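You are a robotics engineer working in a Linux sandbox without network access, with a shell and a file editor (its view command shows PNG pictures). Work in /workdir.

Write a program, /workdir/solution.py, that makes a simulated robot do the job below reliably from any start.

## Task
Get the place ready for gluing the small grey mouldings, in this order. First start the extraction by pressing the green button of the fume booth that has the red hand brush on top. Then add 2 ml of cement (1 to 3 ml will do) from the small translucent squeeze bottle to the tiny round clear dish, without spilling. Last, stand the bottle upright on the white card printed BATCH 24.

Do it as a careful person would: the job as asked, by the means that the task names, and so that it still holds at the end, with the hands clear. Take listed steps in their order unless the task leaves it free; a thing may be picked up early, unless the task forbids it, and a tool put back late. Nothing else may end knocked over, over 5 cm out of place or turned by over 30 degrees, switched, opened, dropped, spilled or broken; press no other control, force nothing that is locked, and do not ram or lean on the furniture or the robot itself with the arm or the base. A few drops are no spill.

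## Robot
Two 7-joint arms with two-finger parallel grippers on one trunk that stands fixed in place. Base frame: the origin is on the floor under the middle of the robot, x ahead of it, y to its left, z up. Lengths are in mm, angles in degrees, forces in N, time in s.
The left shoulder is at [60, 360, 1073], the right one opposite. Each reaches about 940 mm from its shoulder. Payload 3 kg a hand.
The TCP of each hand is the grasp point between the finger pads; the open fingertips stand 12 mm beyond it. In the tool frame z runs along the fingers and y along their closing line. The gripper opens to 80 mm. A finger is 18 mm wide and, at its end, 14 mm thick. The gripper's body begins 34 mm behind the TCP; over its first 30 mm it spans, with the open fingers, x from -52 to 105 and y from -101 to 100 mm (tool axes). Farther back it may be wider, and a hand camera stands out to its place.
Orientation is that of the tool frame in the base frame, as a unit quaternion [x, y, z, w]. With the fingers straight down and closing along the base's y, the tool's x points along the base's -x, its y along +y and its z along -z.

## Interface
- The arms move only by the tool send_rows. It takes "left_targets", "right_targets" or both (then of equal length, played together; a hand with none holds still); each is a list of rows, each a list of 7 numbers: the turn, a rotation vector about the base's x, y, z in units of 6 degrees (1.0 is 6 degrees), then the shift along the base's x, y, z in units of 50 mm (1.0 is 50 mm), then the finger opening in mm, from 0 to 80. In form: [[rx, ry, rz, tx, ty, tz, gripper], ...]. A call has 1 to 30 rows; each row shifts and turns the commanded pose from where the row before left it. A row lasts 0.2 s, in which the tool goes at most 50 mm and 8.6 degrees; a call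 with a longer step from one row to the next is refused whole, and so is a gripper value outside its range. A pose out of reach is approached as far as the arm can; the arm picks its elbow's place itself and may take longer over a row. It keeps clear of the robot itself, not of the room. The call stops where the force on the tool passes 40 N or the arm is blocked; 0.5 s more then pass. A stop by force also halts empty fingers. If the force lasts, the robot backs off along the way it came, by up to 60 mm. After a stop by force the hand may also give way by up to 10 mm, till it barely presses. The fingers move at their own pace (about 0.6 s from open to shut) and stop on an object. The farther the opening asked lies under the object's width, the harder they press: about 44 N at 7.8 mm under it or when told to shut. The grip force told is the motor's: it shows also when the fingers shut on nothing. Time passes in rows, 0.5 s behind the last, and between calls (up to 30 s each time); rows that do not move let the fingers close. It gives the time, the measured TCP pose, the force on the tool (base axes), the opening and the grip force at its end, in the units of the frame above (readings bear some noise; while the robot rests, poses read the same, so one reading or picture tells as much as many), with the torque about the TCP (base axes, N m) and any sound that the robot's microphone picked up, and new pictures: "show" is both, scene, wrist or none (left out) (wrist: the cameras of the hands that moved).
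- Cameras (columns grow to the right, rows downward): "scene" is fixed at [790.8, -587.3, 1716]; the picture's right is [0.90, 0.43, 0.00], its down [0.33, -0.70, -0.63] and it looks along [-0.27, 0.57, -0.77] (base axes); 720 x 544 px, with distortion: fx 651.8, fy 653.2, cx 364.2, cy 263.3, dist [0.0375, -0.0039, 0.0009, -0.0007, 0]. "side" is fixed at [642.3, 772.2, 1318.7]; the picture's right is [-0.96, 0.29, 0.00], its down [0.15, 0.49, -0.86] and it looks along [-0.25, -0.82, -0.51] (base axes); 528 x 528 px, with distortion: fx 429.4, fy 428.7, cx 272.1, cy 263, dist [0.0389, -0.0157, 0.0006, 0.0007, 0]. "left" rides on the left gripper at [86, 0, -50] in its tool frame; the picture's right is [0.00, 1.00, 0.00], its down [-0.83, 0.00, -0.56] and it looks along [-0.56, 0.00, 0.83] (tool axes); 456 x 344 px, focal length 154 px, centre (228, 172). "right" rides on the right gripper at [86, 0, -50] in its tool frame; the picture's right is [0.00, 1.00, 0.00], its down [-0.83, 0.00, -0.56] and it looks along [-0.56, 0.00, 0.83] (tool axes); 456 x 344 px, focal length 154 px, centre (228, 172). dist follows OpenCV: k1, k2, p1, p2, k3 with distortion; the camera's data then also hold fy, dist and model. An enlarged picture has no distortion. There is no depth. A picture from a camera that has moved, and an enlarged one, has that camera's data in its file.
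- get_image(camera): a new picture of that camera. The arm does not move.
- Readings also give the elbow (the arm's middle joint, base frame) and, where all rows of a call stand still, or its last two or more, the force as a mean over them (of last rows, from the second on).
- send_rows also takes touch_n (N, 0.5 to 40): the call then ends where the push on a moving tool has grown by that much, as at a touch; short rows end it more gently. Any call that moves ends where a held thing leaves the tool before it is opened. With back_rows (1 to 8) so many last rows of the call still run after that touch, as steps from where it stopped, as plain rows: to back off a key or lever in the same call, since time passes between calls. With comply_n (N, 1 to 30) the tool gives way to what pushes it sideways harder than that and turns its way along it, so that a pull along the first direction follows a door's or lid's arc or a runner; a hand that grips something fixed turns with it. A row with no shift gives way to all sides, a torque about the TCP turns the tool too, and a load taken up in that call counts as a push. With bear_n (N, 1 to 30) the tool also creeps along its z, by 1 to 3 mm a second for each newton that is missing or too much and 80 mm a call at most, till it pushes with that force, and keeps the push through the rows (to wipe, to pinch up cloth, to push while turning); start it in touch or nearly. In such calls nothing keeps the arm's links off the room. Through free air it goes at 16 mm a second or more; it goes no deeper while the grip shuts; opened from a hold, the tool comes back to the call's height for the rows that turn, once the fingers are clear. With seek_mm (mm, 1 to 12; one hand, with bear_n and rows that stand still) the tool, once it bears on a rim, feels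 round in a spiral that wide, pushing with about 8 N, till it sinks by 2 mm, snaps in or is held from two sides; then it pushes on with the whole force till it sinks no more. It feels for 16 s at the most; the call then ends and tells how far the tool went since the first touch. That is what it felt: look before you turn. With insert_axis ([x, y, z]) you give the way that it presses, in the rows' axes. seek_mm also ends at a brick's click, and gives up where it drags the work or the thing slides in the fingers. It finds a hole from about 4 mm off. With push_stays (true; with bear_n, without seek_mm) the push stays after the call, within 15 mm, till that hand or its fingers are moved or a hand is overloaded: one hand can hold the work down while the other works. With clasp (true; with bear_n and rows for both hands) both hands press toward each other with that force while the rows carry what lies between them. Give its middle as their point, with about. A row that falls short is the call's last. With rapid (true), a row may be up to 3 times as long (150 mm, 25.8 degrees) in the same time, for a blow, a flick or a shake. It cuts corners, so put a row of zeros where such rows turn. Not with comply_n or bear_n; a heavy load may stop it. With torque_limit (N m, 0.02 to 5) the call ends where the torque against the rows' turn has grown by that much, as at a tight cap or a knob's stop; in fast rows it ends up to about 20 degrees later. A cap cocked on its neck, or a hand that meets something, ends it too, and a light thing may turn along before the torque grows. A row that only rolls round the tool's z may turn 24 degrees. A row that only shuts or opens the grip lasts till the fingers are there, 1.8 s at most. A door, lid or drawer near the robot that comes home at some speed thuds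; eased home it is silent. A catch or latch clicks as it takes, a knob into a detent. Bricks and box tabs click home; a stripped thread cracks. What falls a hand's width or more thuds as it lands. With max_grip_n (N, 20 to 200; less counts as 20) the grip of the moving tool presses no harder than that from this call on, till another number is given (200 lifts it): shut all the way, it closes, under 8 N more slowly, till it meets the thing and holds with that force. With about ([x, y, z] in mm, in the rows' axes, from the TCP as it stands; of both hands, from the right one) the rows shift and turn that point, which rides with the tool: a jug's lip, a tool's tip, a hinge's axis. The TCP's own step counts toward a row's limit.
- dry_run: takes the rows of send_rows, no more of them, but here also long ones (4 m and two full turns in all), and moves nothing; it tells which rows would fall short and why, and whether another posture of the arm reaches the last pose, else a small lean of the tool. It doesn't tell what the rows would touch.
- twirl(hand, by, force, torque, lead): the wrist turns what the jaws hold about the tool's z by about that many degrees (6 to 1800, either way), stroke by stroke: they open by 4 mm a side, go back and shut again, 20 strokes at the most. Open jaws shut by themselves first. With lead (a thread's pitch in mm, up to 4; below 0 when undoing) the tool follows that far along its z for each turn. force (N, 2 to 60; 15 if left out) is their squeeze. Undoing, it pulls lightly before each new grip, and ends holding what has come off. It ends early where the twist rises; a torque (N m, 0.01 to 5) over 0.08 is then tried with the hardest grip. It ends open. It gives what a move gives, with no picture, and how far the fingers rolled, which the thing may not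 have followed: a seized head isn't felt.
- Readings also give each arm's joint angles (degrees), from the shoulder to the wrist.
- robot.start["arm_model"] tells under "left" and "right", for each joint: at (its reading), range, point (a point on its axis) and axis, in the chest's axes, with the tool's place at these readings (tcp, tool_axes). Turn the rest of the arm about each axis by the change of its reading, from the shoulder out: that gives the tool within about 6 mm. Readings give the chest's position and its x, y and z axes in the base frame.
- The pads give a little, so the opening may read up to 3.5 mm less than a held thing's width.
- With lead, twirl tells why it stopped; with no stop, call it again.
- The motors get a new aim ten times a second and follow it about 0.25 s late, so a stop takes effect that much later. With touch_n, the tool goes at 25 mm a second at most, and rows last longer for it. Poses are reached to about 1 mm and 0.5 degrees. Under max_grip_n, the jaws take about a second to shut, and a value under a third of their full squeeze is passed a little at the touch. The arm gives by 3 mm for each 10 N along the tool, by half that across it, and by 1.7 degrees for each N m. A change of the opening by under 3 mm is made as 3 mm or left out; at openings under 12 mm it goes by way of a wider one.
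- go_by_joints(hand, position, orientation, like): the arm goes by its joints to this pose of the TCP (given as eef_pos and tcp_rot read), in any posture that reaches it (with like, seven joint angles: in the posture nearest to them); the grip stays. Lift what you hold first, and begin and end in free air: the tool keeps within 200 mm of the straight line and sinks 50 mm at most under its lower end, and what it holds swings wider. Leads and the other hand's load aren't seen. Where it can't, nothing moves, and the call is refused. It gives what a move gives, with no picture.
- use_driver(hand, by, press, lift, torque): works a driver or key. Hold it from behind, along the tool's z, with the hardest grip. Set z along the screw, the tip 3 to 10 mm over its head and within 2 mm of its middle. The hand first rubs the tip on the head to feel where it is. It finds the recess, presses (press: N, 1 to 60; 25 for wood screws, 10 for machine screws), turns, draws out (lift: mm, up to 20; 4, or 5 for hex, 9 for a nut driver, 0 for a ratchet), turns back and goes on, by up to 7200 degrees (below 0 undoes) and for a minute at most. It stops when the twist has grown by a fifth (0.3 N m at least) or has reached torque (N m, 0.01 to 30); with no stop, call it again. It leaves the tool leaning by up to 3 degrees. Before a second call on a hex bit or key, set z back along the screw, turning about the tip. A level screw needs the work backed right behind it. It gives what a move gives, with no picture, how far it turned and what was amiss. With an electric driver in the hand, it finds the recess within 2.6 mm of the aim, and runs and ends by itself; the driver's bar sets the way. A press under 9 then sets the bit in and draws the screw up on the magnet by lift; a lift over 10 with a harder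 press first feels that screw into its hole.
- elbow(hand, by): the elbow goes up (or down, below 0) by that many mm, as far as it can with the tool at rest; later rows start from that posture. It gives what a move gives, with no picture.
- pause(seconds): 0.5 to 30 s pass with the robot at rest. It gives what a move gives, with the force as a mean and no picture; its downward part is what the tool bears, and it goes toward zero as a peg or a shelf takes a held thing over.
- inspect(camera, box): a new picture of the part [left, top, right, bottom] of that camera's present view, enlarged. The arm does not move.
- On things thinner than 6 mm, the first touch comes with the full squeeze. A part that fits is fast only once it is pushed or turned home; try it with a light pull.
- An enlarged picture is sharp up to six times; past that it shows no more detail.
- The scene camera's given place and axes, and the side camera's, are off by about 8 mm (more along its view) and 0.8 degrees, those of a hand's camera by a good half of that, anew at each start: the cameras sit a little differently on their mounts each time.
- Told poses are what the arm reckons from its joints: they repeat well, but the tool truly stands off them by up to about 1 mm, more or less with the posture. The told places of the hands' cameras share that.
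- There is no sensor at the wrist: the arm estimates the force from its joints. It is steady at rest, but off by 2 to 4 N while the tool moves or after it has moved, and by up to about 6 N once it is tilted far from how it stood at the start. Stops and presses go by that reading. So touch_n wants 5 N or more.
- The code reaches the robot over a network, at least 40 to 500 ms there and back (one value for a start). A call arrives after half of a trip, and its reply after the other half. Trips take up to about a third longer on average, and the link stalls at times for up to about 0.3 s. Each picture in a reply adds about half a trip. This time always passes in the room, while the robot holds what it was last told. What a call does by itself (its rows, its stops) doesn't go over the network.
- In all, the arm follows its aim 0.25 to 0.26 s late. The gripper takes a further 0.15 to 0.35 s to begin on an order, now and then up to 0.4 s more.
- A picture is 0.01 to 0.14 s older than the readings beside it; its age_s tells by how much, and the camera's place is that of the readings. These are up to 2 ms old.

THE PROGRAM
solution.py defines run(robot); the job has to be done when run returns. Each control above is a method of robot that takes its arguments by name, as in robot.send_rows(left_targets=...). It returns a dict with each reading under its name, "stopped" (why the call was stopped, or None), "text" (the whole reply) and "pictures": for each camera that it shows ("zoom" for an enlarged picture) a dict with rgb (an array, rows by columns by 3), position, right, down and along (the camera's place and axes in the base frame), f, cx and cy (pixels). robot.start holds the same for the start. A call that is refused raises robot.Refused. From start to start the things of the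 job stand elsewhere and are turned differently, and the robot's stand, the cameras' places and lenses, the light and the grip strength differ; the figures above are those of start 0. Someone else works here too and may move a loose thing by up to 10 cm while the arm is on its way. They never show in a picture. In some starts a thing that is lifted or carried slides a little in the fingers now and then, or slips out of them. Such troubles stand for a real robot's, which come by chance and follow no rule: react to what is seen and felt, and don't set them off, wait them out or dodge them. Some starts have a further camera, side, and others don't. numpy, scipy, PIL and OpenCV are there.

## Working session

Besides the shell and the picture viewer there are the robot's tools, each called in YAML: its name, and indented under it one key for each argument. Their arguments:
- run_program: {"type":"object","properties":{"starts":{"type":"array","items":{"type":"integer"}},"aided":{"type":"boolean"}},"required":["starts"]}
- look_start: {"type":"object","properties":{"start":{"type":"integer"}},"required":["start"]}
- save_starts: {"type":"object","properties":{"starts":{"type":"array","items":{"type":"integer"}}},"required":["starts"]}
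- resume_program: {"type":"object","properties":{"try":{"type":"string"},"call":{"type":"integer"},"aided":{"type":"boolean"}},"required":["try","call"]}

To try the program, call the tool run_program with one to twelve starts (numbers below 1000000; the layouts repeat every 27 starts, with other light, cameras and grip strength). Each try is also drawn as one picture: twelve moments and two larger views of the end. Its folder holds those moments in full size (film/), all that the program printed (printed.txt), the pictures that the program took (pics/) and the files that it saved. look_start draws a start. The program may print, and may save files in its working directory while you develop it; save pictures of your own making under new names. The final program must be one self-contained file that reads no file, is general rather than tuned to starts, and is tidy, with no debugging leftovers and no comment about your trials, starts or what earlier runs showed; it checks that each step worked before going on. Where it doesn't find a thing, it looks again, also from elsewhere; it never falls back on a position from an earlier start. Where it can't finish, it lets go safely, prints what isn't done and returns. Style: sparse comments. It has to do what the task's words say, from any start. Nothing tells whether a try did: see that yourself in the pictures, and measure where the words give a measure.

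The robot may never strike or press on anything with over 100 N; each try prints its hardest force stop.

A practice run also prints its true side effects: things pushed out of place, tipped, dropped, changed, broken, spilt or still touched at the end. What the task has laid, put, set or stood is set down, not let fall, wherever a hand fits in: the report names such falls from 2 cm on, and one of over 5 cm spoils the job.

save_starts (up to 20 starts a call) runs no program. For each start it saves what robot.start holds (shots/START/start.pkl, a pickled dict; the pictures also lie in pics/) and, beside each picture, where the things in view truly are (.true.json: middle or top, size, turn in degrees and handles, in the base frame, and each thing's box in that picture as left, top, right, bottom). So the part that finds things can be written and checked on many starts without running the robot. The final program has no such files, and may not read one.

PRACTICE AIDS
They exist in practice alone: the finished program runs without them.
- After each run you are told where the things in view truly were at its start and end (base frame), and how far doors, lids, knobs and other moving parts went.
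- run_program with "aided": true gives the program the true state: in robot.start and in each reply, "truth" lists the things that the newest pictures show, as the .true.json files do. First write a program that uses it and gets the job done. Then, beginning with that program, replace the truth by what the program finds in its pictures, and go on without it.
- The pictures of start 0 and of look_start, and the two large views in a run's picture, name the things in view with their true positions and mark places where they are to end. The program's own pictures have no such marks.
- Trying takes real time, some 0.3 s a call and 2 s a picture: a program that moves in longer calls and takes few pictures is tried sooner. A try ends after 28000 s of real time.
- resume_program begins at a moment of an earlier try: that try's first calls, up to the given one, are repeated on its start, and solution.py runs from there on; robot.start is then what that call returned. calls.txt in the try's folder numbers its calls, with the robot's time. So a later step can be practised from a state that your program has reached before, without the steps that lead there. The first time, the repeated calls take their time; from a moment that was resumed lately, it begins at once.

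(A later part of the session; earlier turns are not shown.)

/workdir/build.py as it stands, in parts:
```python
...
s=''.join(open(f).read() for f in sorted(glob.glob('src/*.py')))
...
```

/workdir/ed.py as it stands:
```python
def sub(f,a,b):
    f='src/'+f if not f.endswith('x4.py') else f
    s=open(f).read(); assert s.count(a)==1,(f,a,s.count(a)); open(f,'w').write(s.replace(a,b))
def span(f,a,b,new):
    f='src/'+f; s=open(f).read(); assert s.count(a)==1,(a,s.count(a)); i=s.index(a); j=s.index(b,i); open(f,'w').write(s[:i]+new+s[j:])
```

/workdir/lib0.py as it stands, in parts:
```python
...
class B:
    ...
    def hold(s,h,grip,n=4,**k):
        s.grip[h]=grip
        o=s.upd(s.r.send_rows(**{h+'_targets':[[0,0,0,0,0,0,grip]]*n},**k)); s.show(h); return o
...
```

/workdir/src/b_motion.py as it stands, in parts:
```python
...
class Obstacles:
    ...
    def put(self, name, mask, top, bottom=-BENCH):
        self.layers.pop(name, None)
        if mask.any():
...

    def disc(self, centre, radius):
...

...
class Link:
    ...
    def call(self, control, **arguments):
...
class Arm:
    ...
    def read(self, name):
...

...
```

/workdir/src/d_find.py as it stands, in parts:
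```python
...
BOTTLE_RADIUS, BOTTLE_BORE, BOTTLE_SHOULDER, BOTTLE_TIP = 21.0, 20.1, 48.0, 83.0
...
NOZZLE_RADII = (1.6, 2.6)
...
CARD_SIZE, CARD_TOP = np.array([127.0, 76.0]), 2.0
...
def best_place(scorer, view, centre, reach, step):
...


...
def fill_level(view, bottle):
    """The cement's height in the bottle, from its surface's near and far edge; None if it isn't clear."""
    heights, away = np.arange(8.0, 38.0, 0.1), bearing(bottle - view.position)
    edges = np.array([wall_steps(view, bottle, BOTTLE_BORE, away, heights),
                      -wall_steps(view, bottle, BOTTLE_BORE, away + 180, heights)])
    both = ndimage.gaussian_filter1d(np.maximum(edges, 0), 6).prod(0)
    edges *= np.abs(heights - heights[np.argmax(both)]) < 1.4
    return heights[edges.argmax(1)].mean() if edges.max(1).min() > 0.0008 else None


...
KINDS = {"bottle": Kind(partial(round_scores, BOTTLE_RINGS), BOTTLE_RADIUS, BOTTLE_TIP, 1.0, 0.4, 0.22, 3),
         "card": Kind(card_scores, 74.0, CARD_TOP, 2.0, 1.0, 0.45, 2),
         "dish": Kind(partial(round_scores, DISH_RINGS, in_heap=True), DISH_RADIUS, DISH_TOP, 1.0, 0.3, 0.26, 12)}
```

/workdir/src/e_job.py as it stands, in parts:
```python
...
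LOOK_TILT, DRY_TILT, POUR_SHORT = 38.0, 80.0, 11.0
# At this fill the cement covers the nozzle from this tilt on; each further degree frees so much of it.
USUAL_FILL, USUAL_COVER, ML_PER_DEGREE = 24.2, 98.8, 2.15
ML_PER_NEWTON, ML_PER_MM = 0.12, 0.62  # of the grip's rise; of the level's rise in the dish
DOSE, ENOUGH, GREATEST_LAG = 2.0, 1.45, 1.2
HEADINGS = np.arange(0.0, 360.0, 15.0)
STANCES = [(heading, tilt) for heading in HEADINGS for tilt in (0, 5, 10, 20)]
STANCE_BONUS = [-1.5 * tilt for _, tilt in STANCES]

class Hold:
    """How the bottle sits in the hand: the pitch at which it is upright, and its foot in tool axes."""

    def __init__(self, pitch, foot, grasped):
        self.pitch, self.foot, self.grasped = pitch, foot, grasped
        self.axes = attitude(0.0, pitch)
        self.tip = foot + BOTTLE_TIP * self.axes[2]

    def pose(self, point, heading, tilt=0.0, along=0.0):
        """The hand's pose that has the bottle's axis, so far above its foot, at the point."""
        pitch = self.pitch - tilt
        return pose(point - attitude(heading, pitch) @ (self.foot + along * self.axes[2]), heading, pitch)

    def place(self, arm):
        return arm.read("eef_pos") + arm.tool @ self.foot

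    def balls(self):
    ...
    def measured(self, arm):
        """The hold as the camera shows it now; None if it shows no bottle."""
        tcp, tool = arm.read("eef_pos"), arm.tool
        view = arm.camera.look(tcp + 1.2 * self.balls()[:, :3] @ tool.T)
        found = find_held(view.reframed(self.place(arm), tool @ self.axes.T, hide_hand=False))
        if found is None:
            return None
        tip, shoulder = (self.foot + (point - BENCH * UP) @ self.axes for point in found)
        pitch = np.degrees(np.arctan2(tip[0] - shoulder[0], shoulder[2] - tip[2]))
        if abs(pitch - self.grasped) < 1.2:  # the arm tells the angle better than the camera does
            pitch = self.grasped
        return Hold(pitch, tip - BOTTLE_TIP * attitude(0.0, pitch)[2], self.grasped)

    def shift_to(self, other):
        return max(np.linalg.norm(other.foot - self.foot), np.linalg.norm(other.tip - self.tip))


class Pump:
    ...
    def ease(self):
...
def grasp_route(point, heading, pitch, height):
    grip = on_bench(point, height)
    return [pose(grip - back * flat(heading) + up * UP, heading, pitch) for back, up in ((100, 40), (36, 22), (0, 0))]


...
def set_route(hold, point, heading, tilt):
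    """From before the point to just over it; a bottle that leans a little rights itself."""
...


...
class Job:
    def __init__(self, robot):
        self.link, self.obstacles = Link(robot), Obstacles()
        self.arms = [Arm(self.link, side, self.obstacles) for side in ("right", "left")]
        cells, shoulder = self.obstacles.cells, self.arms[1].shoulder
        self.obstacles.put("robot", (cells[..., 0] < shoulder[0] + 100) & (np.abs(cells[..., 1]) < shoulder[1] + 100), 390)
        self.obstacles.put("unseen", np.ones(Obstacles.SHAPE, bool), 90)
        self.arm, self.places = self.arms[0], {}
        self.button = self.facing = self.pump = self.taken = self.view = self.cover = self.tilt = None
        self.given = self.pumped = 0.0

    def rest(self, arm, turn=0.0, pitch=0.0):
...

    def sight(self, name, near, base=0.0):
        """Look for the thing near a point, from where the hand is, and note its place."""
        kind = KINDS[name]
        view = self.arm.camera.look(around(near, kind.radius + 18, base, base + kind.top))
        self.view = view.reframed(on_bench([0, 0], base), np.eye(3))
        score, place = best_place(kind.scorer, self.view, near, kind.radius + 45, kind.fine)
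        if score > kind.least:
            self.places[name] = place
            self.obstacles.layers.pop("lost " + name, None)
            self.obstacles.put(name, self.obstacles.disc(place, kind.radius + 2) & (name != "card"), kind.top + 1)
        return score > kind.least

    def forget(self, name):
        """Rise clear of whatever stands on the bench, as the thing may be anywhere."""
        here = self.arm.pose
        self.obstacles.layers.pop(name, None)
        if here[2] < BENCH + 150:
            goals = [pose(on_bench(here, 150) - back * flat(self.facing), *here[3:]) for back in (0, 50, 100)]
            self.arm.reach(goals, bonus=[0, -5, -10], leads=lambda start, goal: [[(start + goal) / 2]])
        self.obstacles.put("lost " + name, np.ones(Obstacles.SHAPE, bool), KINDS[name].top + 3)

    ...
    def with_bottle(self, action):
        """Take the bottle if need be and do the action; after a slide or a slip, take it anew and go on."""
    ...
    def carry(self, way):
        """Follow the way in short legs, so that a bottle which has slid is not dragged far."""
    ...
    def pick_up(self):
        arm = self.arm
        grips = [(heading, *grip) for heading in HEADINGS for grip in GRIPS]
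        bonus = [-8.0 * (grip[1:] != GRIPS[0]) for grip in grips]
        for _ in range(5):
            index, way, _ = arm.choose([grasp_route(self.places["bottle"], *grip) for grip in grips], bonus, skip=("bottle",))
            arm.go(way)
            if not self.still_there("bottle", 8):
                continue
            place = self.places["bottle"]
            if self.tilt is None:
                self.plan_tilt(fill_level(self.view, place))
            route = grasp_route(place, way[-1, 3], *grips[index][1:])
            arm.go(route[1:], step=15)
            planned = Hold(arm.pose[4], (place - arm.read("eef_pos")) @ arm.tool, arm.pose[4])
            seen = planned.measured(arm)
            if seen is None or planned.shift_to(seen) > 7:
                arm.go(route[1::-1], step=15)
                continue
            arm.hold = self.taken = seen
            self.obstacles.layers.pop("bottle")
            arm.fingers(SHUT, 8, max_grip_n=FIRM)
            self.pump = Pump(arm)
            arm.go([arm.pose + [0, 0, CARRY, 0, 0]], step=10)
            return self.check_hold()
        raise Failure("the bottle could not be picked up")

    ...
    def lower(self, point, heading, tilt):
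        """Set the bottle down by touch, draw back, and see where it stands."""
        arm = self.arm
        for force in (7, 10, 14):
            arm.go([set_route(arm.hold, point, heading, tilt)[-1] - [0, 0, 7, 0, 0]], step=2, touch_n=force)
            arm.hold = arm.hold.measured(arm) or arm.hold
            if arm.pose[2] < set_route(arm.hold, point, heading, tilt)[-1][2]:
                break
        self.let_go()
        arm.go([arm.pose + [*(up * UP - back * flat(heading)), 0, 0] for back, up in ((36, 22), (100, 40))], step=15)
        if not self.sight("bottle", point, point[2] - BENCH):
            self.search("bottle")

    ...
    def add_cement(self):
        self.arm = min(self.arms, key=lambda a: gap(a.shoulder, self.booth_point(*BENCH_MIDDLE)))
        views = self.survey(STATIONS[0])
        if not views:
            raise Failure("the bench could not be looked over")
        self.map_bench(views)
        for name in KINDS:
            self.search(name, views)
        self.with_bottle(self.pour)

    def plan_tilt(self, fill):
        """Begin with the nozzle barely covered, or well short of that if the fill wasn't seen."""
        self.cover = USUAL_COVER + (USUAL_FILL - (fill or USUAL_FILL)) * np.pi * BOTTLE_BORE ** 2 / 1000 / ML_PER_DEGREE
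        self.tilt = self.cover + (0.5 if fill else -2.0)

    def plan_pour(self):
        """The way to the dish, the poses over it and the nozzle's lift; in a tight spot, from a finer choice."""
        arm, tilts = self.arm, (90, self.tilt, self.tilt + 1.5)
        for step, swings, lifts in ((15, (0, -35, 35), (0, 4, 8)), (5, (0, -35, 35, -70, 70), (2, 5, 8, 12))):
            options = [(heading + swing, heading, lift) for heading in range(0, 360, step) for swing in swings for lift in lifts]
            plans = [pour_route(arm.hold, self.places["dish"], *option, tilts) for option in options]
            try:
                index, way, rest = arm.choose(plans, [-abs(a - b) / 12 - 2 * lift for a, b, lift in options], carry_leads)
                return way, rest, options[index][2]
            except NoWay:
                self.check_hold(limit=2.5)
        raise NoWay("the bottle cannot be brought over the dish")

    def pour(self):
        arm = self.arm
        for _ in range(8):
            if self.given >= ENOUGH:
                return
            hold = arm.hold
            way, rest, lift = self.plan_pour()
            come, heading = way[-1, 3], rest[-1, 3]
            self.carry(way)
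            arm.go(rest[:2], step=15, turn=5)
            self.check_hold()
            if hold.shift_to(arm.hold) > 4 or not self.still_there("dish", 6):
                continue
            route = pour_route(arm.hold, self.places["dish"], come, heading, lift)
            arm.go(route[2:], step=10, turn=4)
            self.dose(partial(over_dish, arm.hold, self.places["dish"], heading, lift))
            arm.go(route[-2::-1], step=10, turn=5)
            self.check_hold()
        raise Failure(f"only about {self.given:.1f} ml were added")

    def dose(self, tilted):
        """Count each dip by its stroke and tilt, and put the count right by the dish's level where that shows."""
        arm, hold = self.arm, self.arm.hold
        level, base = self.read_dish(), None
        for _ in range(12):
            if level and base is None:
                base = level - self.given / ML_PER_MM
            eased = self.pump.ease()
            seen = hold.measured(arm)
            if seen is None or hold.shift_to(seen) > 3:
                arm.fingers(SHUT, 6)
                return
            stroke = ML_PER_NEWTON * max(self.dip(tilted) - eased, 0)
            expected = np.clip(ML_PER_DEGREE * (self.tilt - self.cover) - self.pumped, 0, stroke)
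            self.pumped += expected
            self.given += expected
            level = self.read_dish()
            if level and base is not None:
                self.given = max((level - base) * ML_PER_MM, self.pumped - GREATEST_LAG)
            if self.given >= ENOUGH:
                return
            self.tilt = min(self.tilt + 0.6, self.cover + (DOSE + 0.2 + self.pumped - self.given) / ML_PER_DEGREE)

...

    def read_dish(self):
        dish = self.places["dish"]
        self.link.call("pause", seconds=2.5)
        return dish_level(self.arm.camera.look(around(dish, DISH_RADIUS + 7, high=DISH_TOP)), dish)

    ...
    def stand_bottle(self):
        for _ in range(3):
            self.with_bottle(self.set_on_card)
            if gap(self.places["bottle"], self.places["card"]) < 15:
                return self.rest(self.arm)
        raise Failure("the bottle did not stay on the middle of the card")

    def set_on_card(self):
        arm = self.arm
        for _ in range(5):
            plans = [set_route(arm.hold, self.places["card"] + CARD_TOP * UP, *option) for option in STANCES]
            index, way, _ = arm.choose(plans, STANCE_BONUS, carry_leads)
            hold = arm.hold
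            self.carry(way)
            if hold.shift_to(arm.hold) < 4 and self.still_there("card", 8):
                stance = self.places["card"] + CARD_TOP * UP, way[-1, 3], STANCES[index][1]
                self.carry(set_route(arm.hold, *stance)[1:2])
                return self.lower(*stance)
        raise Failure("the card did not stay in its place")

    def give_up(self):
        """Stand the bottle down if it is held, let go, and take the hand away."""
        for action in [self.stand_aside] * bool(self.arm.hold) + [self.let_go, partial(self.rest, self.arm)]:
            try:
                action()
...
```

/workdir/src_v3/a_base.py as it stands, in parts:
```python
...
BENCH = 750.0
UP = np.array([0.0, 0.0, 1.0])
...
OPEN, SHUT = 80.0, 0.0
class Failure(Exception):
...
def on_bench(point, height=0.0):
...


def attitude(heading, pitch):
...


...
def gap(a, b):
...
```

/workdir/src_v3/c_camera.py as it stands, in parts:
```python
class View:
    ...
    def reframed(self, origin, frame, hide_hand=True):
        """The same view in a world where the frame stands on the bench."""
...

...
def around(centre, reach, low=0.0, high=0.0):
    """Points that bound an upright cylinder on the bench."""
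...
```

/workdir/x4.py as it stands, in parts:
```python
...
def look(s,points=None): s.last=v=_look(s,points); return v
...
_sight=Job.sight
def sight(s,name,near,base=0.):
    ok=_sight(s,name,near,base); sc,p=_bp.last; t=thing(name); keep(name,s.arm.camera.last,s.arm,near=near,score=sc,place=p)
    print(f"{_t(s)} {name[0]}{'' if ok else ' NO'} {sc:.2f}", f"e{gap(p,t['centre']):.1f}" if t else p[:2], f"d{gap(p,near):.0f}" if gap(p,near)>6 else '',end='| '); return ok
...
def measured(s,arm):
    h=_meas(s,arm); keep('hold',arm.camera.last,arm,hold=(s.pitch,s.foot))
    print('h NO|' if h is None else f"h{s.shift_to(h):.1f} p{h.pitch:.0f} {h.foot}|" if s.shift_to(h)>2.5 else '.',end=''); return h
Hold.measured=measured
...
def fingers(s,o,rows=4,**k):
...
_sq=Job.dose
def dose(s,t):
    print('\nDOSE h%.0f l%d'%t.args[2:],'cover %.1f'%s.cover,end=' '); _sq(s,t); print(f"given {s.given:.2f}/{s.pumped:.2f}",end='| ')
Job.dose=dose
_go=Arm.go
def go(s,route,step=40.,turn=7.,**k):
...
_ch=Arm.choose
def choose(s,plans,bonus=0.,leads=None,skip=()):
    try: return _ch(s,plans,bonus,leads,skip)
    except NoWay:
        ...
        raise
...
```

```bash
cd /workdir && python - <<'EOF'
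from ed import *
f='d_find.py'
sub(f,'''    heights, away = np.arange(8.0, 38.0, 0.1)''','''    _, bottle = best_place(partial(round_scores, [(BOTTLE_TIP, r) for r in NOZZLE_RADII]), view, bottle, 6, 0.08)
    heights, away = np.arange(8.0, 38.0, 0.1)''')
f='e_job.py'
sub(f,'''USUAL_FILL, USUAL_COVER, ML_PER_DEGREE = 24.2, 98.8, 2.15
ML_PER_NEWTON, ML_PER_MM = 0.12, 0.62  # of the grip's rise; of the level's rise in the dish
DOSE, ENOUGH, GREATEST_LAG = 2.0, 1.45, 1.2''','''USUAL_FILL, USUAL_COVER, ML_PER_DEGREE = 24.3, 98.7, 2.15
ML_PER_NEWTON, DISH_ML_PER_MM, BOTTLE_ML_PER_MM = 0.12, 0.62, 1.27
DOSE, ENOUGH, LEAST_DOSE = 2.0, 1.5, 1.25''')
span(f,'class Hold:','    def pose(self','''class Hold:
    """How the bottle sits in the hand: the pitch at which it is upright, and its foot in tool axes."""

    def __init__(self, pitch, foot, bias=None, readings=()):
        self.pitch, self.foot, self.bias, self.readings = pitch, foot, bias, readings
        self.axes = attitude(0.0, pitch)
        self.tip = foot + BOTTLE_TIP * self.axes[2]

''')
span(f,'        pitch = np.degrees(np.arctan2(tip[0]','    def shift_to','''        seen = np.degrees(np.arctan2(tip[0] - shoulder[0], shoulder[2] - tip[2]))
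        sight = (tip - arm.camera.offset) / np.linalg.norm(tip - arm.camera.offset)
        # The standing bottle shows the camera's bias; its readings count only once the tip has jumped.
        bias, readings = self.bias, self.readings
        if bias is None:
            bias = seen - self.pitch
        elif abs(np.cross(tip - self.tip, sight)[1]) > 0.45:
            readings = (seen - bias,)
        elif readings:
            readings += (seen - bias,)
        pitch = np.median(readings or self.pitch)
        return Hold(pitch, tip - BOTTLE_TIP * attitude(0.0, pitch)[2], bias, readings)

''')
sub(f,'''            planned = Hold(arm.pose[4], (place - arm.read("eef_pos")) @ arm.tool, arm.pose[4])
            seen = planned.measured(arm)
            if seen is None or planned.shift_to(seen) > 7:''','''            planned = Hold(arm.pose[4], (place - arm.read("eef_pos")) @ arm.tool)
            seen = planned.measured(arm)
            if seen is None or planned.shift_to(seen) > 7 or abs(seen.bias) > 4:''')
sub(f,'grip = on_bench(point, height)','grip = point + height * UP')
sub(f,'''        self.button = self.facing = self.pump = self.taken = self.view = self.cover = self.tilt = None
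        self.given = self.pumped = 0.0
''','''        self.button = self.facing = self.pump = self.taken = self.view = None
        self.fill = self.cover = self.tilt = None
        self.given, self.pumped, self.gauged = 0.0, 0.0, True
''')
span(f,'    def sight(self','    def forget','''    def sight(self, name, near):
        """Look for the thing near a point, from where the hand is, and note its place."""
        kind = KINDS[name]
        on_card = name == "bottle" and gap(near, self.places.get("card", (np.inf, 0))) < CARD_SIZE[1] / 2 + 15
        base = CARD_TOP * on_card
        view = self.arm.camera.look(around(near, kind.radius + 18, base, base + kind.top))
        self.view = view.reframed(on_bench([0, 0], base), np.eye(3))
        score, place = best_place(kind.scorer, self.view, near, kind.radius + 45, kind.fine)
        if score > kind.least:
            self.places[name] = place + base * UP
            self.obstacles.layers.pop("lost " + name, None)
            self.obstacles.put(name, self.obstacles.disc(place, kind.radius + 2) & (name != "card"), kind.top + 1)
        return score > kind.least

''')
sub(f,'self.sight("bottle", point, point[2] - BENCH)','self.sight("bottle", point)')
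sub(f,'''        self.with_bottle(self.pour)

''','''        for _ in range(3):
            self.with_bottle(self.pour)
            if not self.gauged:
                self.with_bottle(self.put_back)
                self.count_by_fill()
            if self.given >= LEAST_DOSE:
                return
        raise Failure(f"only about {self.given:.1f} ml were added")

    def put_back(self):
        arm, home = self.arm, self.places["bottle"]
        index, way, _ = arm.choose([set_route(arm.hold, home, *option)[1:] for option in STANCES], STANCE_BONUS, carry_leads)
        self.carry(way)
        self.lower(home, way[-1, 3], STANCES[index][1])

    def count_by_fill(self):
        """Where the dish didn't show what it got, see what the standing bottle has lost."""
        self.link.call("pause", seconds=4)
        fill = self.fill and self.sight("bottle", self.places["bottle"]) and fill_level(self.view, self.places["bottle"])
        if fill:
            self.given, self.gauged = (self.fill - fill) * BOTTLE_ML_PER_MM, True

''')
span(f,'    def plan_tilt','    def plan_pour','''    def plan_tilt(self, fill):
        """Begin with the nozzle barely covered, or well short of that if the fill wasn't seen."""
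        off = (fill or USUAL_FILL) - USUAL_FILL
        off -= np.clip(off / 2, -0.3, 0.3)  # partly the reading's noise
        self.fill, self.cover = fill, USUAL_COVER - off * BOTTLE_ML_PER_MM / ML_PER_DEGREE
        self.tilt = self.cover - (0.0 if fill else 2.0)

''')
sub(f,'tilts = self.arm, (90, self.tilt, self.tilt + 1.5)','tilts = self.arm, (90, self.cover, max(self.cover, self.tilt) + 2)')
sub(f,'''for a, b, lift in options], carry_leads)''','''for a, b, lift in options],
                                              carry_leads, opening=self.pump.width)''')
sub(f,'self.dose(partial(over_dish, arm.hold, self.places["dish"], heading, lift))','self.dose(heading, lift)')
span(f,'    def dose(self','    def read_dish','''    def dose(self, heading, lift):
        """Count each dip by the level in the dish, or where that doesn't show, by its stroke and tilt."""
        arm, planned, before = self.arm, self.arm.hold, self.given
        first = self.gauged and self.read_dish()
        for _ in range(10):
            eased = self.pump.ease()
            seen = arm.hold.measured(arm)
            if seen is None or planned.shift_to(seen) > 3:
                arm.fingers(SHUT, 6)
                return
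            arm.hold = seen
            stroke = ML_PER_NEWTON * max(self.dip(heading, lift) - eased, 0)
            expected = np.clip(ML_PER_DEGREE * (self.tilt - self.cover) - self.pumped, 0, stroke)
            self.pumped += expected
            level = first and self.read_dish()
            shown = before + (level - first) * DISH_ML_PER_MM if level else -np.inf
            self.gauged = shown > self.pumped - 1.2
            self.given = shown if self.gauged else self.given + expected
            if self.given >= ENOUGH:
                return

    def dip(self, heading, lift):
        """Squeeze with the nozzle covered by no more than the dose, as cement may run on by itself."""
        arm = self.arm
        tilted = partial(over_dish, arm.hold, self.places["dish"], heading, lift)
        tilt = min(self.tilt + 0.6, self.cover + (self.pumped + DOSE + 0.2 - self.given) / ML_PER_DEGREE)
        arm.go([tilted(tilt - 9), tilted(tilt - 3)], step=6, turn=3)
        arm.go([tilted(tilt)], turn=0.8)
        self.tilt = arm.hold.pitch - arm.pose[4]
        force = arm.fingers(SHUT, 10)
        arm.go([tilted(tilt - 9), tilted(DRY_TILT)], step=6, turn=3)
        return force

''')
f='x4.py'
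sub(f,'''def sight(s,name,near,base=0.):
    ok=_sight(s,name,near,base);''','''def sight(s,name,near):
    ok=_sight(s,name,near);''')
sub(f,'''def dose(s,t):
    print('\\nDOSE h%.0f l%d'%t.args[2:],'cover %.1f'%s.cover,end=' '); _sq(s,t);''','''def dose(s,*t):
    print('\\nDOSE h%.0f l%d'%t,'cover %.1f'%s.cover,end=' '); _sq(s,*t);''')
sub(f,'''def choose(s,plans,bonus=0.,leads=None,skip=()):
    try: return _ch(s,plans,bonus,leads,skip)''','''def choose(s,*a,**k):
    try: return _ch(s,*a,**k)''')
sub(f,"if s.shift_to(h)>2.5 else '.'","if s.shift_to(h)>2.5 else f'j{h.pitch-s.pitch:+.1f} ' if len(h.readings)==1 else '.'")
open('x4.py','a').write('''_fl=fill_level
def fill_level(v,p):
    f=_fl(v,p); print('FILL',f and round(f,2),end='| '); return f
_rest=Job.rest
def rest(s,arm,*a):
    if s.given>0 and s.fill and not arm.hold:
        g=s.given; s.count_by_fill(); print('byfill %.2f'%s.given,end='| '); s.given=g
    _rest(s,arm,*a)
Job.rest=rest
''')
EOF
python t_fd4.py 039 045 046 048 | cut -c1-70; python build.py dev.py x4.py
```

```text
039_start109 24.6 23.4c ml 1.46 ['1.58/1.45']
039_start112 24.0 24.1 ml -0.06 []
039_start115 24.4 23.0c ml 1.71 ['2.11/1.90']
039_start137 24.1 20.1c ml 5.02 ['2.02/1.90']
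045_start109 24.5 23.3c ml 1.52 ['1.87']
045_start112 24.3 22.8c ml 1.97 ['2.19']
045_start113 24.1 22.7c ml 1.78 ['2.10']
045_start137 24.2 22.8c ml 1.78 ['1.94']
046_start111 24.3 22.5c ml 2.29 ['1.56']
046_start114 24.7 24.8 ml -0.13 []
046_start116 24.5 22.7c ml 2.29 ['2.05']
046_start117 24.1 24.2 23.6 23.4c ml 0.95 ['1.58']
046_start118 24.2 23.7 23.7 22.3c ml 2.41 ['2.30']
046_start119 23.7 22.6c ml 1.40 ['1.54']
046_start120 24.1 23.4c ml 0.95 ['1.67']
046_start122 24.7 21.2c ml 4.44 ['2.21']
048_start114 24.8 23.3c ml 1.97 ['1.92/0.33']
048_start121 24.7 24.5 24.5 23.0c ml 2.16 ['1.86/2.54']
048_start122 24.7 22.4c 21.5 22.4c ml 2.92 ['2.24/2.24']
048_start123 24.5 23.4c ml 1.33 ['1.61/1.56']
048_start124 24.5 23.3c ml 1.59 ['1.80/2.31']
048_start125 24.2 22.4c ml 2.29 ['2.11/1.60']
048_start126 23.9 22.6c 21.4 22.3c ml 2.03 ['1.86/2.14']
048_start127 24.4 22.3c 20.8 22.7c ml 2.22 ['2.36/2.76']
```

run_program:
  starts: [128,129,130,131,132,133,134,135]
  aided: true

```text
start 128: the program ran to its end; ended at 229 s after 141 calls; force stops 0; side effects: none; picture: runs/049_start128/film.png
truly, at the start (base frame, mm): green start button of the left fume booth middle [844.0, -213.0, 898.0], slid to -0.0 (shut 0.0, open 4.0); squeeze bottle of plastic cement middle [527.0, 436.0, 791.0], turned 30.0 degrees; clear cement dish middle [713.0, 93.0, 753.0], turned -2.0 degrees; batch card middle [300.0, 258.0, 751.0], turned 168.0 degrees; plain-headed moulding middle [650.0, 277.0, 754.0], turned -65.0 degrees; cone peg middle [606.0, 220.0, 752.0], turned -70.0 degrees; cone peg middle [586.0, 204.0, 752.0], turned 150.0 degrees; cone peg middle [620.0, 221.0, 752.0], turned 10.0 degrees; cone peg middle [602.0, 201.0, 752.0], turned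 160.0 degrees; small moulding middle [674.0, 333.0, 752.0], turned -40.0 degrees; sheet of paper with paint spots middle [908.0, 405.0, 1060.0], its own corners [[854.0, 456.0, 1060.0], [862.0, 346.0, 1060.0], [962.0, 353.0, 1060.0], [954.0, 463.0, 1060.0]], 100% lying open; cone peg middle [632.0, 208.0, 752.0], turned -120.0 degrees; cone peg middle [594.0, 187.0, 752.0], turned -30.0 degrees; cone peg middle [615.0, 195.0, 752.0], turned -10.0 degrees; cone peg middle [586.0, 173.0, 752.0], turned 70.0 degrees; cone peg middle [630.0, 192.0, 752.0], turned 110.0 degrees
truly, at the end (base frame, mm): green start button of the left fume booth middle [844.0, -213.0, 898.0], slid to -0.0 (shut 0.0, open 4.0); squeeze bottle of plastic cement middle [300.0, 259.0, 794.0], turned 84.0 degrees; clear cement dish middle [713.0, 93.0, 753.0], turned -2.0 degrees; batch card middle [300.0, 258.0, 751.0], turned 168.0 degrees
truly, parts that move: green start button of the left fume booth slides from 0 (shut) to 4 (open) mm: -0 at the start, -0 to 3.6 on the way, -0 at the end; red stop button of the left fume booth slides from 0 (shut) to 4 (open) mm: -0 at the start, -0 to -0 on the way, -0 at the end; fan speed knob of the left fume booth turns from 0 (shut) to 120 (open) degrees: 0 at the start, 0 to 0 on the way, 0 at the end; thumb key of the lighter slides from 0 (shut) to 5 (open) mm: -0 at the start, -0 to -0 on the way, -0 at the end
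survey| 40 b 0.38 e1.9 | 44 c 0.72 e0.8 | 51 d 0.78 e1.3 | 58 b 0.38 e0.7 | FILL 24.05| .18.1 ...........91 d 0.83 e0.2 | 
DOSE h-15 l0 cover 98.8 t98.8 L 4.7| (11.2) .17.9 t99.5 L None| (11.8) .17.9 t99.5 L 6.8| (11.9) j+2.7 18.0 t99.8 L 8.5| given 2.36/2.23| h4.9 p72 [-36.5   0.   13.5]|ASIDE| notouch -2.4| h3.3 p74 [-33.9   0.   13.3]|159 b 0.34 e1.2 | 162 b 0.39 e0.9 | .17.9 h18.5 p66 [-50.8  -0.2  23.5]|ASIDE| touch 1.9| .179 b 0.40 e0.6 | 180 b 0.40 e0.9 | .18.2 ........206 c 0.60 e1.1 | ..touch 0.4| .220 b 0.33 e1.3 | 225 b 0.33 e1.2 | FILL 22.45| byfill 2.03| Done: the extraction is on, about 2.4 ml were added, and the bottle stands on the card.

start 129: the program ran to its end; ended at 175 s after 103 calls; force stops 0; side effects: none; picture: runs/049_start129/film.png
truly, at the start (base frame, mm): green start button of the left fume booth middle [844.0, -213.0, 898.0], slid to -0.0 (shut 0.0, open 4.0); squeeze bottle of plastic cement middle [570.0, 308.0, 791.0], turned -175.0 degrees; clear cement dish middle [533.0, 406.0, 753.0], turned 175.0 degrees; batch card middle [308.0, 385.0, 751.0], turned -85.0 degrees; cone peg middle [586.0, 204.0, 752.0], turned 150.0 degrees; cone peg middle [602.0, 201.0, 752.0], turned 160.0 degrees; cone peg middle [594.0, 187.0, 752.0], turned -30.0 degrees; plain-headed moulding middle [650.0, 277.0, 754.0], turned -65.0 degrees; cone peg middle [586.0, 173.0, 752.0], turned 70.0 degrees; cone peg middle [615.0, 195.0, 752.0], turned -10.0 degrees; cone peg middle [607.0, 181.0, 752.0], turned 25.0 degrees; beige tray of sorted mouldings middle [667.0, -641.0, 759.0], turned -96.0 degrees; big blue parts bin middle [639.0, -307.0, 790.0], turned -95.0 degrees; crumpled tape scrap middle [757.0, 185.0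, 753.0], turned -125.0 degrees; black-headed moulding middle [618.0, 33.0, 754.0], turned 110.0 degrees; black-headed moulding middle [636.0, 42.0, 754.0], turned 60.0 degrees
truly, at the end (base frame, mm): green start button of the left fume booth middle [844.0, -213.0, 898.0], slid to -0.0 (shut 0.0, open 4.0); squeeze bottle of plastic cement middle [308.0, 385.0, 794.0], turned -85.0 degrees; clear cement dish middle [533.0, 406.0, 753.0], turned 175.0 degrees; batch card middle [308.0, 385.0, 751.0], turned -85.0 degrees
truly, parts that move: green start button of the left fume booth slides from 0 (shut) to 4 (open) mm: -0 at the start, -0 to 3.7 on the way, -0 at the end; red stop button of the left fume booth slides from 0 (shut) to 4 (open) mm: -0 at the start, -0 to -0 on the way, -0 at the end; fan speed knob of the left fume booth turns from 0 (shut) to 120 (open) degrees: 0 at the start, 0 to 0 on the way, 0 at the end
survey| 41 b 0.32 e1.7 | 46 c 0.64 e0.2 | 51 d 0.67 e1.0 | 58 b 0.37 e0.6 | FILL 24.2| .18.1 ....79 d 0.70 e0.3 | 
DOSE h150 l0 cover 98.7 t98.7 L 3.9| (18.4) 18.0 (11.4) .18.3 t99.4 L None| (11.4) .17.9 t99.5 L 5.9| (10.8) .18.1 t100.1 L 6.9| given 1.86/2.48| .......152 c 0.54 e1.0 | ..notouch -0.3| .167 b 0.32 e1.3 | 172 b 0.33 e1.2 | FILL 23.0| byfill 1.52| Done: the extraction is on, about 1.9 ml were added, and the bottle stands on the card.

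start 130: the program ran to its end; ended at 204 s after 112 calls; force stops 0; side effects: none; picture: runs/049_start130/film.png
truly, at the start (base frame, mm): green start button of the left fume booth middle [844.0, -213.0, 898.0], slid to -0.0 (shut 0.0, open 4.0); squeeze bottle of plastic cement middle [597.0, 381.0, 791.0], turned -47.0 degrees; clear cement dish middle [704.0, 92.0, 753.0], turned -161.0 degrees; batch card middle [325.0, 336.0, 751.0], turned 35.0 degrees; cone peg middle [586.0, 204.0, 752.0], turned 150.0 degrees; cone peg middle [606.0, 220.0, 752.0], turned -70.0 degrees; cone peg middle [602.0, 201.0, 752.0], turned 160.0 degrees; cone peg middle [620.0, 221.0, 752.0], turned 10.0 degrees; plain-headed moulding middle [650.0, 277.0, 754.0], turned -65.0 degrees; cone peg middle [594.0, 187.0, 752.0], turned -30.0 degrees; cone peg middle [632.0, 208.0, 752.0], turned -120.0 degrees; cone peg middle [615.0, 195.0, 752.0], turned -10.0 degrees; cone peg middle [586.0, 173.0, 752.0], turned 70.0 degrees; cone peg middle [607.0, 181.0, 752.0], turned 25.0 degrees; cone peg middle [630.0, 192.0, 752.0], turned 110.0 degrees; cone peg middle [609.0, 163.0, 752.0], turned -140.0 degrees
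truly, at the end (base frame, mm): green start button of the left fume booth middle [844.0, -213.0, 898.0], slid to -0.0 (shut 0.0, open 4.0); squeeze bottle of plastic cement middle [321.0, 334.0, 794.0], turned 7.0 degrees; clear cement dish middle [704.0, 92.0, 753.0], turned -161.0 degrees; batch card middle [325.0, 336.0, 751.0], turned 35.0 degrees
truly, parts that move: green start button of the left fume booth slides from 0 (shut) to 4 (open) mm: -0 at the start, -0 to 3.4 on the way, -0 at the end; red stop button of the left fume booth slides from 0 (shut) to 4 (open) mm: -0 at the start, -0 to -0 on the way, -0 at the end; fan speed knob of the left fume booth turns from 0 (shut) to 120 (open) degrees: 0 at the start, 0 to 0 on the way, 0 at the end
survey| 47 b 0.55 e0.2 | 52 c 0.66 e0.6 | 59 d 0.79 e1.0 | 70 b 0.40 e1.9 | FILL 24.75| .19.2 ..........106 d 0.85 e1.1 | 
DOSE h-15 l0 cover 98.6 t98.6 L 4.0| (12.2) .19.5 t99.3 L 5.6| (11.8) .19.0 t99.5 L 6.7| given 1.67/1.74| ......h2.7 p67 [-35.6   0.4  14.4]|.h2.5 p71 [-37.2   0.4  12.7]|.177 c 0.56 e0.4 | ..touch -0.7| .194 b 0.38 e1.8 | 199 b 0.37 e1.6 | FILL 23.35| byfill 1.78| Done: the extraction is on, about 1.7 ml were added, and the bottle stands on the card.

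start 131: the program ran to its end; ended at 302 s after 179 calls; force stops 0; side effects: none; picture: runs/049_start131/film.png
truly, at the start (base frame, mm): green start button of the left fume booth middle [894.0, -213.0, 898.0], slid to -0.0 (shut 0.0, open 4.0); squeeze bottle of plastic cement middle [550.0, 242.0, 791.0], turned 56.0 degrees; clear cement dish middle [753.0, 345.0, 753.0], turned 5.0 degrees; batch card middle [492.0, 436.0, 751.0], turned -119.0 degrees; red stop button of the left fume booth middle [894.0, -219.0, 985.0], slid to -0.0 (shut 0.0, open 4.0); big blue parts bin middle [689.0, -307.0, 790.0], turned -95.0 degrees; cone peg middle [636.0, 204.0, 752.0], turned 150.0 degrees; cone peg middle [656.0, 220.0, 752.0], turned -70.0 degrees; cone peg middle [652.0, 201.0, 752.0], turned 160.0 degrees; cone peg middle [644.0, 187.0, 752.0], turned -30.0 degrees; cone peg middle [670.0, 221.0, 752.0], turned 10.0 degrees; black-headed moulding middle [704.0, -55.0, 754.0], turned 80.0 degrees; cone peg middle [636.0, 173.0, 752.0], turned 70.0 degrees; plain-headed moulding middle [700.0, 277.0, 754.0], turned -65.0 degrees; black-headed moulding middle [692.0, -37.0, 754.0], turned -130.0 degrees; cone peg middle [665.0, 195.0, 752.0], turned -10.0 degrees
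truly, at the end (base frame, mm): green start button of the left fume booth middle [894.0, -213.0, 898.0], slid to -0.0 (shut 0.0, open 4.0); squeeze bottle of plastic cement middle [493.0, 437.0, 794.0], turned -88.0 degrees; clear cement dish middle [753.0, 345.0, 753.0], turned 4.0 degrees; batch card middle [492.0, 436.0, 751.0], turned -119.0 degrees
truly, parts that move: green start button of the left fume booth slides from 0 (shut) to 4 (open) mm: -0 at the start, -0 to 3.7 on the way, -0 at the end; red stop button of the left fume booth slides from 0 (shut) to 4 (open) mm: -0 at the start, -0 to -0 on the way, -0 at the end; fan speed knob of the left fume booth turns from 0 (shut) to 120 (open) degrees: 0 at the start, 0 to 0 on the way, 0 at the end
survey| 42 b 0.47 e0.5 | 47 c 0.68 e0.9 | 54 d 0.52 e0.4 | 57 b 0.38 e0.9 | FILL 23.8| .19.1 .j+0.6 .....86 d 0.53 e0.7 | 
DOSE h-285 l0 cover 98.8 t98.8 L None| (11.0) 19.3 (10.4) 20.1 (12.8) .19.7 (12.9) .19.7 given 1.64/1.64| ......touch 0.1| .152 b 0.35 e0.7 | 157 b 0.34 e0.7 | FILL 23.0| 159 b 0.35 e1.6 | .19.6 .......185 d 0.50 e0.8 | 
DOSE h75 l0 cover 98.8 t100.0 L None| (12.5) .19.4 given 1.73/2.36| ......touch 0.3| .231 b 0.34 e1.1 | 236 b 0.35 e1.0 | FILL 22.3| 238 b 0.33 e1.3 | .20.1 ..h20.1 p68 [-54.7  -0.3  16.2]|ASIDE| touch 3.1| h4.1 p67 [-57.2   0.9  19.2]|261 b 0.40 e0.9 | 263 b 0.26 e1.4 | .19.8 ...277 c 0.59 e0.8 | ..touch 0.4| .292 b 0.35 e0.7 | 297 b 0.37 e0.8 | FILL 22.45| byfill 1.71| Done: the extraction is on, about 1.9 ml were added, and the bottle stands on the card.

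start 132: the program ran to its end; ended at 174 s after 112 calls; force stops 0; side effects: none; picture: runs/049_start132/film.png
truly, at the start (base frame, mm): green start button of the left fume booth middle [894.0, -163.0, 898.0], slid to -0.0 (shut 0.0, open 4.0); squeeze bottle of plastic cement middle [665.0, 434.0, 791.0], turned -159.0 degrees; clear cement dish middle [771.0, 317.0, 753.0], turned 55.0 degrees; batch card middle [445.0, 314.0, 751.0], turned 82.0 degrees; cone peg middle [636.0, 254.0, 752.0], turned 150.0 degrees; cone peg middle [656.0, 270.0, 752.0], turned -70.0 degrees; cone peg middle [652.0, 251.0, 752.0], turned 160.0 degrees; cone peg middle [670.0, 272.0, 752.0], turned 10.0 degrees; cone peg middle [644.0, 238.0, 752.0], turned -30.0 degrees; plain-headed moulding middle [700.0, 327.0, 754.0], turned -65.0 degrees; cone peg middle [636.0, 223.0, 752.0], turned 70.0 degrees; cone peg middle [665.0, 245.0, 752.0], turned -10.0 degrees; cone peg middle [682.0, 258.0, 752.0], turned -120.0 degrees; cone peg middle [657.0, 231.0, 752.0], turned 25.0 degrees; cone peg middle [680.0, 242.0, 752.0], turned 110.0 degrees; cone peg middle [659.0, 213.0, 752.0], turned -140.0 degrees
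truly, at the end (base frame, mm): green start button of the left fume booth middle [894.0, -163.0, 898.0], slid to -0.0 (shut 0.0, open 4.0); squeeze bottle of plastic cement middle [445.0, 314.0, 794.0], turned -129.0 degrees; clear cement dish middle [771.0, 317.0, 753.0], turned 55.0 degrees; batch card middle [445.0, 314.0, 751.0], turned 82.0 degrees
truly, parts that move: green start button of the left fume booth slides from 0 (shut) to 4 (open) mm: -0 at the start, -0 to 3.9 on the way, -0 at the end; red stop button of the left fume booth slides from 0 (shut) to 4 (open) mm: -0 at the start, -0 to -0 on the way, -0 at the end; fan speed knob of the left fume booth turns from 0 (shut) to 120 (open) degrees: 0 at the start, 0 to 0 on the way, 0 at the end; thumb key of the lighter slides from 0 (shut) to 5 (open) mm: -0 at the start, -0 to -0 on the way, -0 at the end
survey| 38 b 0.54 e1.9 | 42 c 0.75 e1.2 | 49 d 0.71 e0.4 | 51 b 0.42 e0.8 | FILL 24.6| .17.9 .......74 d 0.71 e0.7 | 
DOSE h75 l0 cover 98.6 t98.6 L 4.3| (6.9) 17.9 (9.9) 18.4 (12.3) .18.8 t98.9 L None| (11.6) .18.5 t99.3 L 6.5| (11.9) .17.8 t99.5 L 7.3| given 1.86/1.93| ........151 c 0.61 e1.0 | ..touch 0.1| .164 b 0.42 e1.2 | 169 b 0.43 e1.2 | FILL 23.2| byfill 1.78| Done: the extraction is on, about 1.9 ml were added, and the bottle stands on the card.

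start 133: the program ran to its end; ended at 62 s after 34 calls; force stops 0; side effects: none; picture: runs/049_start133/film.png
truly, at the start (base frame, mm): green start button of the left fume booth middle [844.0, -263.0, 898.0], slid to -0.0 (shut 0.0, open 4.0); squeeze bottle of plastic cement middle [552.0, 236.0, 791.0], turned 163.0 degrees; clear cement dish middle [734.0, 201.0, 753.0], turned 153.0 degrees; batch card middle [377.0, 284.0, 751.0], turned 38.0 degrees; cone peg middle [586.0, 154.0, 752.0], turned 150.0 degrees; cone peg middle [606.0, 170.0, 752.0], turned -70.0 degrees; cone peg middle [594.0, 138.0, 752.0], turned -30.0 degrees; cone peg middle [602.0, 151.0, 752.0], turned 160.0 degrees; cone peg middle [586.0, 123.0, 752.0], turned 70.0 degrees; cone peg middle [620.0, 172.0, 752.0], turned 10.0 degrees; cone peg middle [615.0, 145.0, 752.0], turned -10.0 degrees; cone peg middle [607.0, 131.0, 752.0], turned 25.0 degrees; cone peg middle [609.0, 113.0, 752.0], turned -140.0 degrees; cone peg middle [632.0, 158.0, 752.0], turned -120.0 degrees; cone peg middle [630.0, 142.0, 752.0], turned 110.0 degrees; plain-headed moulding middle [650.0, 227.0, 754.0], turned -65.0 degrees
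truly, at the end (base frame, mm): green start button of the left fume booth middle [844.0, -263.0, 898.0], slid to -0.0 (shut 0.0, open 4.0); squeeze bottle of plastic cement middle [552.0, 236.0, 791.0], turned 163.0 degrees; clear cement dish middle [734.0, 201.0, 753.0], turned 153.0 degrees; batch card middle [377.0, 284.0, 751.0], turned 38.0 degrees
truly, parts that move: green start button of the left fume booth slides from 0 (shut) to 4 (open) mm: -0 at the start, -0 to 4 on the way, -0 at the end; red stop button of the left fume booth slides from 0 (shut) to 4 (open) mm: -0 at the start, -0 to -0 on the way, -0 at the end; fan speed knob of the left fume booth turns from 0 (shut) to 120 (open) degrees: 0 at the start, 0 to 0 on the way, 0 at the end; thumb key of the lighter slides from 0 (shut) to 5 (open) mm: -0 at the start, -0 to -0 on the way, -0 at the end
survey| 44 b 0.51 e0.7 | 48 c 0.73 e1.7 | EXC the arm was stopped (stopped in row 9 (left hand): the arm was blocked; the commanded pose is now the measured one) [ 764.4  229.4  888.9 -150.1   12.4] 80.0| Not done: adding the cement, standing the bottle on the card; the arm was stopped (stopped in row 9 (left hand): the arm was blocked; the commanded pose is now the measured one).

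start 134: the program ran to its end; ended at 190 s after 122 calls; force stops 0; side effects: none; picture: runs/049_start134/film.png
truly, at the start (base frame, mm): green start button of the left fume booth middle [894.0, -263.0, 898.0], slid to -0.0 (shut 0.0, open 4.0); squeeze bottle of plastic cement middle [653.0, 319.0, 791.0], turned 58.0 degrees; clear cement dish middle [605.0, 19.0, 753.0], turned 63.0 degrees; batch card middle [460.0, 386.0, 751.0], turned 130.0 degrees; plain-headed moulding middle [700.0, 227.0, 754.0], turned -65.0 degrees; small moulding middle [724.0, 283.0, 752.0], turned -40.0 degrees; cone peg middle [656.0, 170.0, 752.0], turned -70.0 degrees; cone peg middle [670.0, 172.0, 752.0], turned 10.0 degrees; sheet of paper with paint spots middle [958.0, 355.0, 1060.0], its own corners [[904.0, 406.0, 1060.0], [912.0, 297.0, 1060.0], [1012.0, 304.0, 1060.0], [1004.0, 413.0, 1060.0]], 100% lying open; cone peg middle [636.0, 154.0, 752.0], turned 150.0 degrees; cone peg middle [682.0, 158.0, 752.0], turned -120.0 degrees; cone peg middle [652.0, 151.0, 752.0], turned 160.0 degrees; cone peg middle [665.0, 145.0, 752.0], turned -10.0 degrees; cone peg middle [680.0, 142.0, 752.0], turned 110.0 degrees; cone peg middle [644.0, 138.0, 752.0], turned -30.0 degrees; cone peg middle [657.0, 131.0, 752.0], turned 25.0 degrees
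truly, at the end (base frame, mm): green start button of the left fume booth middle [894.0, -263.0, 898.0], slid to -0.0 (shut 0.0, open 4.0); squeeze bottle of plastic cement middle [547.0, 352.0, 791.0], turned -169.0 degrees; clear cement dish middle [605.0, 19.0, 753.0], turned 63.0 degrees; batch card middle [460.0, 386.0, 751.0], turned 130.0 degrees; small moulding middle [724.0, 283.0, 752.0], turned -40.0 degrees; plain-headed moulding middle [700.0, 227.0, 754.0], turned -65.0 degrees; cone peg middle [656.0, 170.0, 752.0], turned -70.0 degrees; cone peg middle [670.0, 172.0, 752.0], turned 10.0 degrees; cone peg middle [636.0, 154.0, 752.0], turned 150.0 degrees; cone peg middle [652.0, 151.0, 752.0], turned 160.0 degrees; cone peg middle [682.0, 158.0, 752.0], turned -120.0 degrees; cone peg middle [665.0, 145.0, 752.0], turned -10.0 degrees; cone peg middle [680.0, 142.0, 752.0], turned 110.0 degrees; cone peg middle [644.0, 138.0, 752.0], turned -30.0 degrees; cone peg middle [657.0, 131.0, 752.0], turned 25.0 degrees; cone peg middle [636.0, 123.0, 752.0], turned 70.0 degrees
truly, parts that move: green start button of the left fume booth slides from 0 (shut) to 4 (open) mm: -0 at the start, -0 to 3.5 on the way, -0 at the end; red stop button of the left fume booth slides from 0 (shut) to 4 (open) mm: -0 at the start, -0 to -0 on the way, -0 at the end; fan speed knob of the left fume booth turns from 0 (shut) to 120 (open) degrees: 0 at the start, 0 to 0 on the way, 0 at the end
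survey| 39 b 0.50 e1.9 | 43 c 0.75 e1.7 | 49 d 0.80 e1.9 | 54 b 0.39 e1.7 | FILL 24.5| .19.6 ....j-0.7 ..j+2.8 ...86 d 0.80 e1.2 | 
DOSE h225 l0 cover 98.6 t98.6 L 4.1| (5.3) 18.6 (10.0) 19.0 (12.3) .19.3 t99.0 L None| (12.4) .18.7 t99.9 L 6.2| (12.7) .18.5 t99.7 L 7.5| given 2.11/2.23| ...j+2.2 j+1.0 ....165 c 0.56 e0.1 | h25.2 p94 [-54.2  -8.9   0.3]|ASIDE| notouch -2.0| h21.6 p76 [-42.1   0.6  10.1]|notouch -2.0| h6.9 p70 [-36.9   0.4  14.7]|EXC the arm fell short of its aim [626.6 329.7 830.2 165.2  65.5] 79.7| Not done: standing the bottle on the card; the arm fell short of its aim.
190 b NO 0.07 e49.2 d63| byfill 2.11| While clearing the hand: no safe way for the arm was found.

start 135: the program ran to its end; ended at 168 s after 100 calls; force stops 0; side effects: none; picture: runs/049_start135/film.png
truly, at the start (base frame, mm): green start button of the left fume booth middle [844.0, -213.0, 898.0], slid to -0.0 (shut 0.0, open 4.0); squeeze bottle of plastic cement middle [516.0, 381.0, 791.0], turned 38.0 degrees; clear cement dish middle [544.0, 109.0, 753.0], turned -112.0 degrees; batch card middle [329.0, 236.0, 751.0], turned -166.0 degrees; cone peg middle [606.0, 220.0, 752.0], turned -70.0 degrees; cone peg middle [586.0, 204.0, 752.0], turned 150.0 degrees; plain-headed moulding middle [650.0, 277.0, 754.0], turned -65.0 degrees; cone peg middle [620.0, 221.0, 752.0], turned 10.0 degrees; cone peg middle [602.0, 201.0, 752.0], turned 160.0 degrees; sheet of paper with paint spots middle [908.0, 405.0, 1060.0], its own corners [[854.0, 456.0, 1060.0], [862.0, 346.0, 1060.0], [962.0, 353.0, 1060.0], [954.0, 463.0, 1060.0]], 100% lying open; cone peg middle [632.0, 208.0, 752.0], turned -120.0 degrees; cone peg middle [594.0, 187.0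, 752.0], turned -30.0 degrees; cone peg middle [615.0, 195.0, 752.0], turned -10.0 degrees; cone peg middle [630.0, 192.0, 752.0], turned 110.0 degrees; cone peg middle [607.0, 181.0, 752.0], turned 25.0 degrees; cone peg middle [586.0, 173.0, 752.0], turned 70.0 degrees
truly, at the end (base frame, mm): green start button of the left fume booth middle [844.0, -213.0, 898.0], slid to -0.0 (shut 0.0, open 4.0); squeeze bottle of plastic cement middle [331.0, 237.0, 794.0], turned 83.0 degrees; clear cement dish middle [544.0, 109.0, 753.0], turned -112.0 degrees; batch card middle [329.0, 236.0, 751.0], turned -166.0 degrees
truly, parts that move: green start button of the left fume booth slides from 0 (shut) to 4 (open) mm: -0 at the start, -0 to 3.6 on the way, -0 at the end; red stop button of the left fume booth slides from 0 (shut) to 4 (open) mm: -0 at the start, -0 to -0 on the way, -0 at the end; fan speed knob of the left fume booth turns from 0 (shut) to 120 (open) degrees: 0 at the start, 0 to 0 on the way, 0 at the end; thumb key of the lighter slides from 0 (shut) to 5 (open) mm: -0 at the start, -0 to -0 on the way, -0 at the end
survey| 43 b 0.36 e2.7 | 48 c 0.76 e1.7 | 53 d 0.79 e2.2 | 58 b 0.42 e0.9 | FILL 23.5| .21.4 ........85 d 0.74 e2.2 | 
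DOSE h210 l4 cover 99.0 t99.0 L 4.0| (9.5) 21.1 (11.7) .21.5 t99.8 L 5.2| (11.5) .20.8 t100.1 L 7.7| given 2.29/2.29| ......144 c 0.61 e2.1 | ..touch 0.2| .159 b 0.31 e1.9 | 164 b 0.30 e1.9 | FILL 22.4| byfill 1.40| Done: the extraction is on, about 2.3 ml were added, and the bottle stands on the card.
```

```bash
cd /workdir; tail -8 runs/049_start133/calls.txt | cut -c1-400; echo; tail -16 runs/049_start134/calls.txt | cut -c1-300
```

```text
27 44.2 s send_rows
28 44.4 s inspect
29 48.1 s send_rows
30 48.4 s inspect
31 49.9 s send_rows
32 55.5 s send_rows
33 57.3 s send_rows
34 61.6 s send_rows

107 162.6 s inspect
108 165.4 s send_rows
109 165.5 s inspect
110 166.4 s inspect
111 167.8 s send_rows
112 167.9 s inspect
113 171.5 s send_rows
114 175.3 s send_rows
115 175.4 s inspect
116 178.4 s send_rows
117 178.5 s inspect
118 181.4 s send_rows
119 183.6 s send_rows
120 185.2 s send_rows
121 189.8 s pause
122 189.9 s inspect
```

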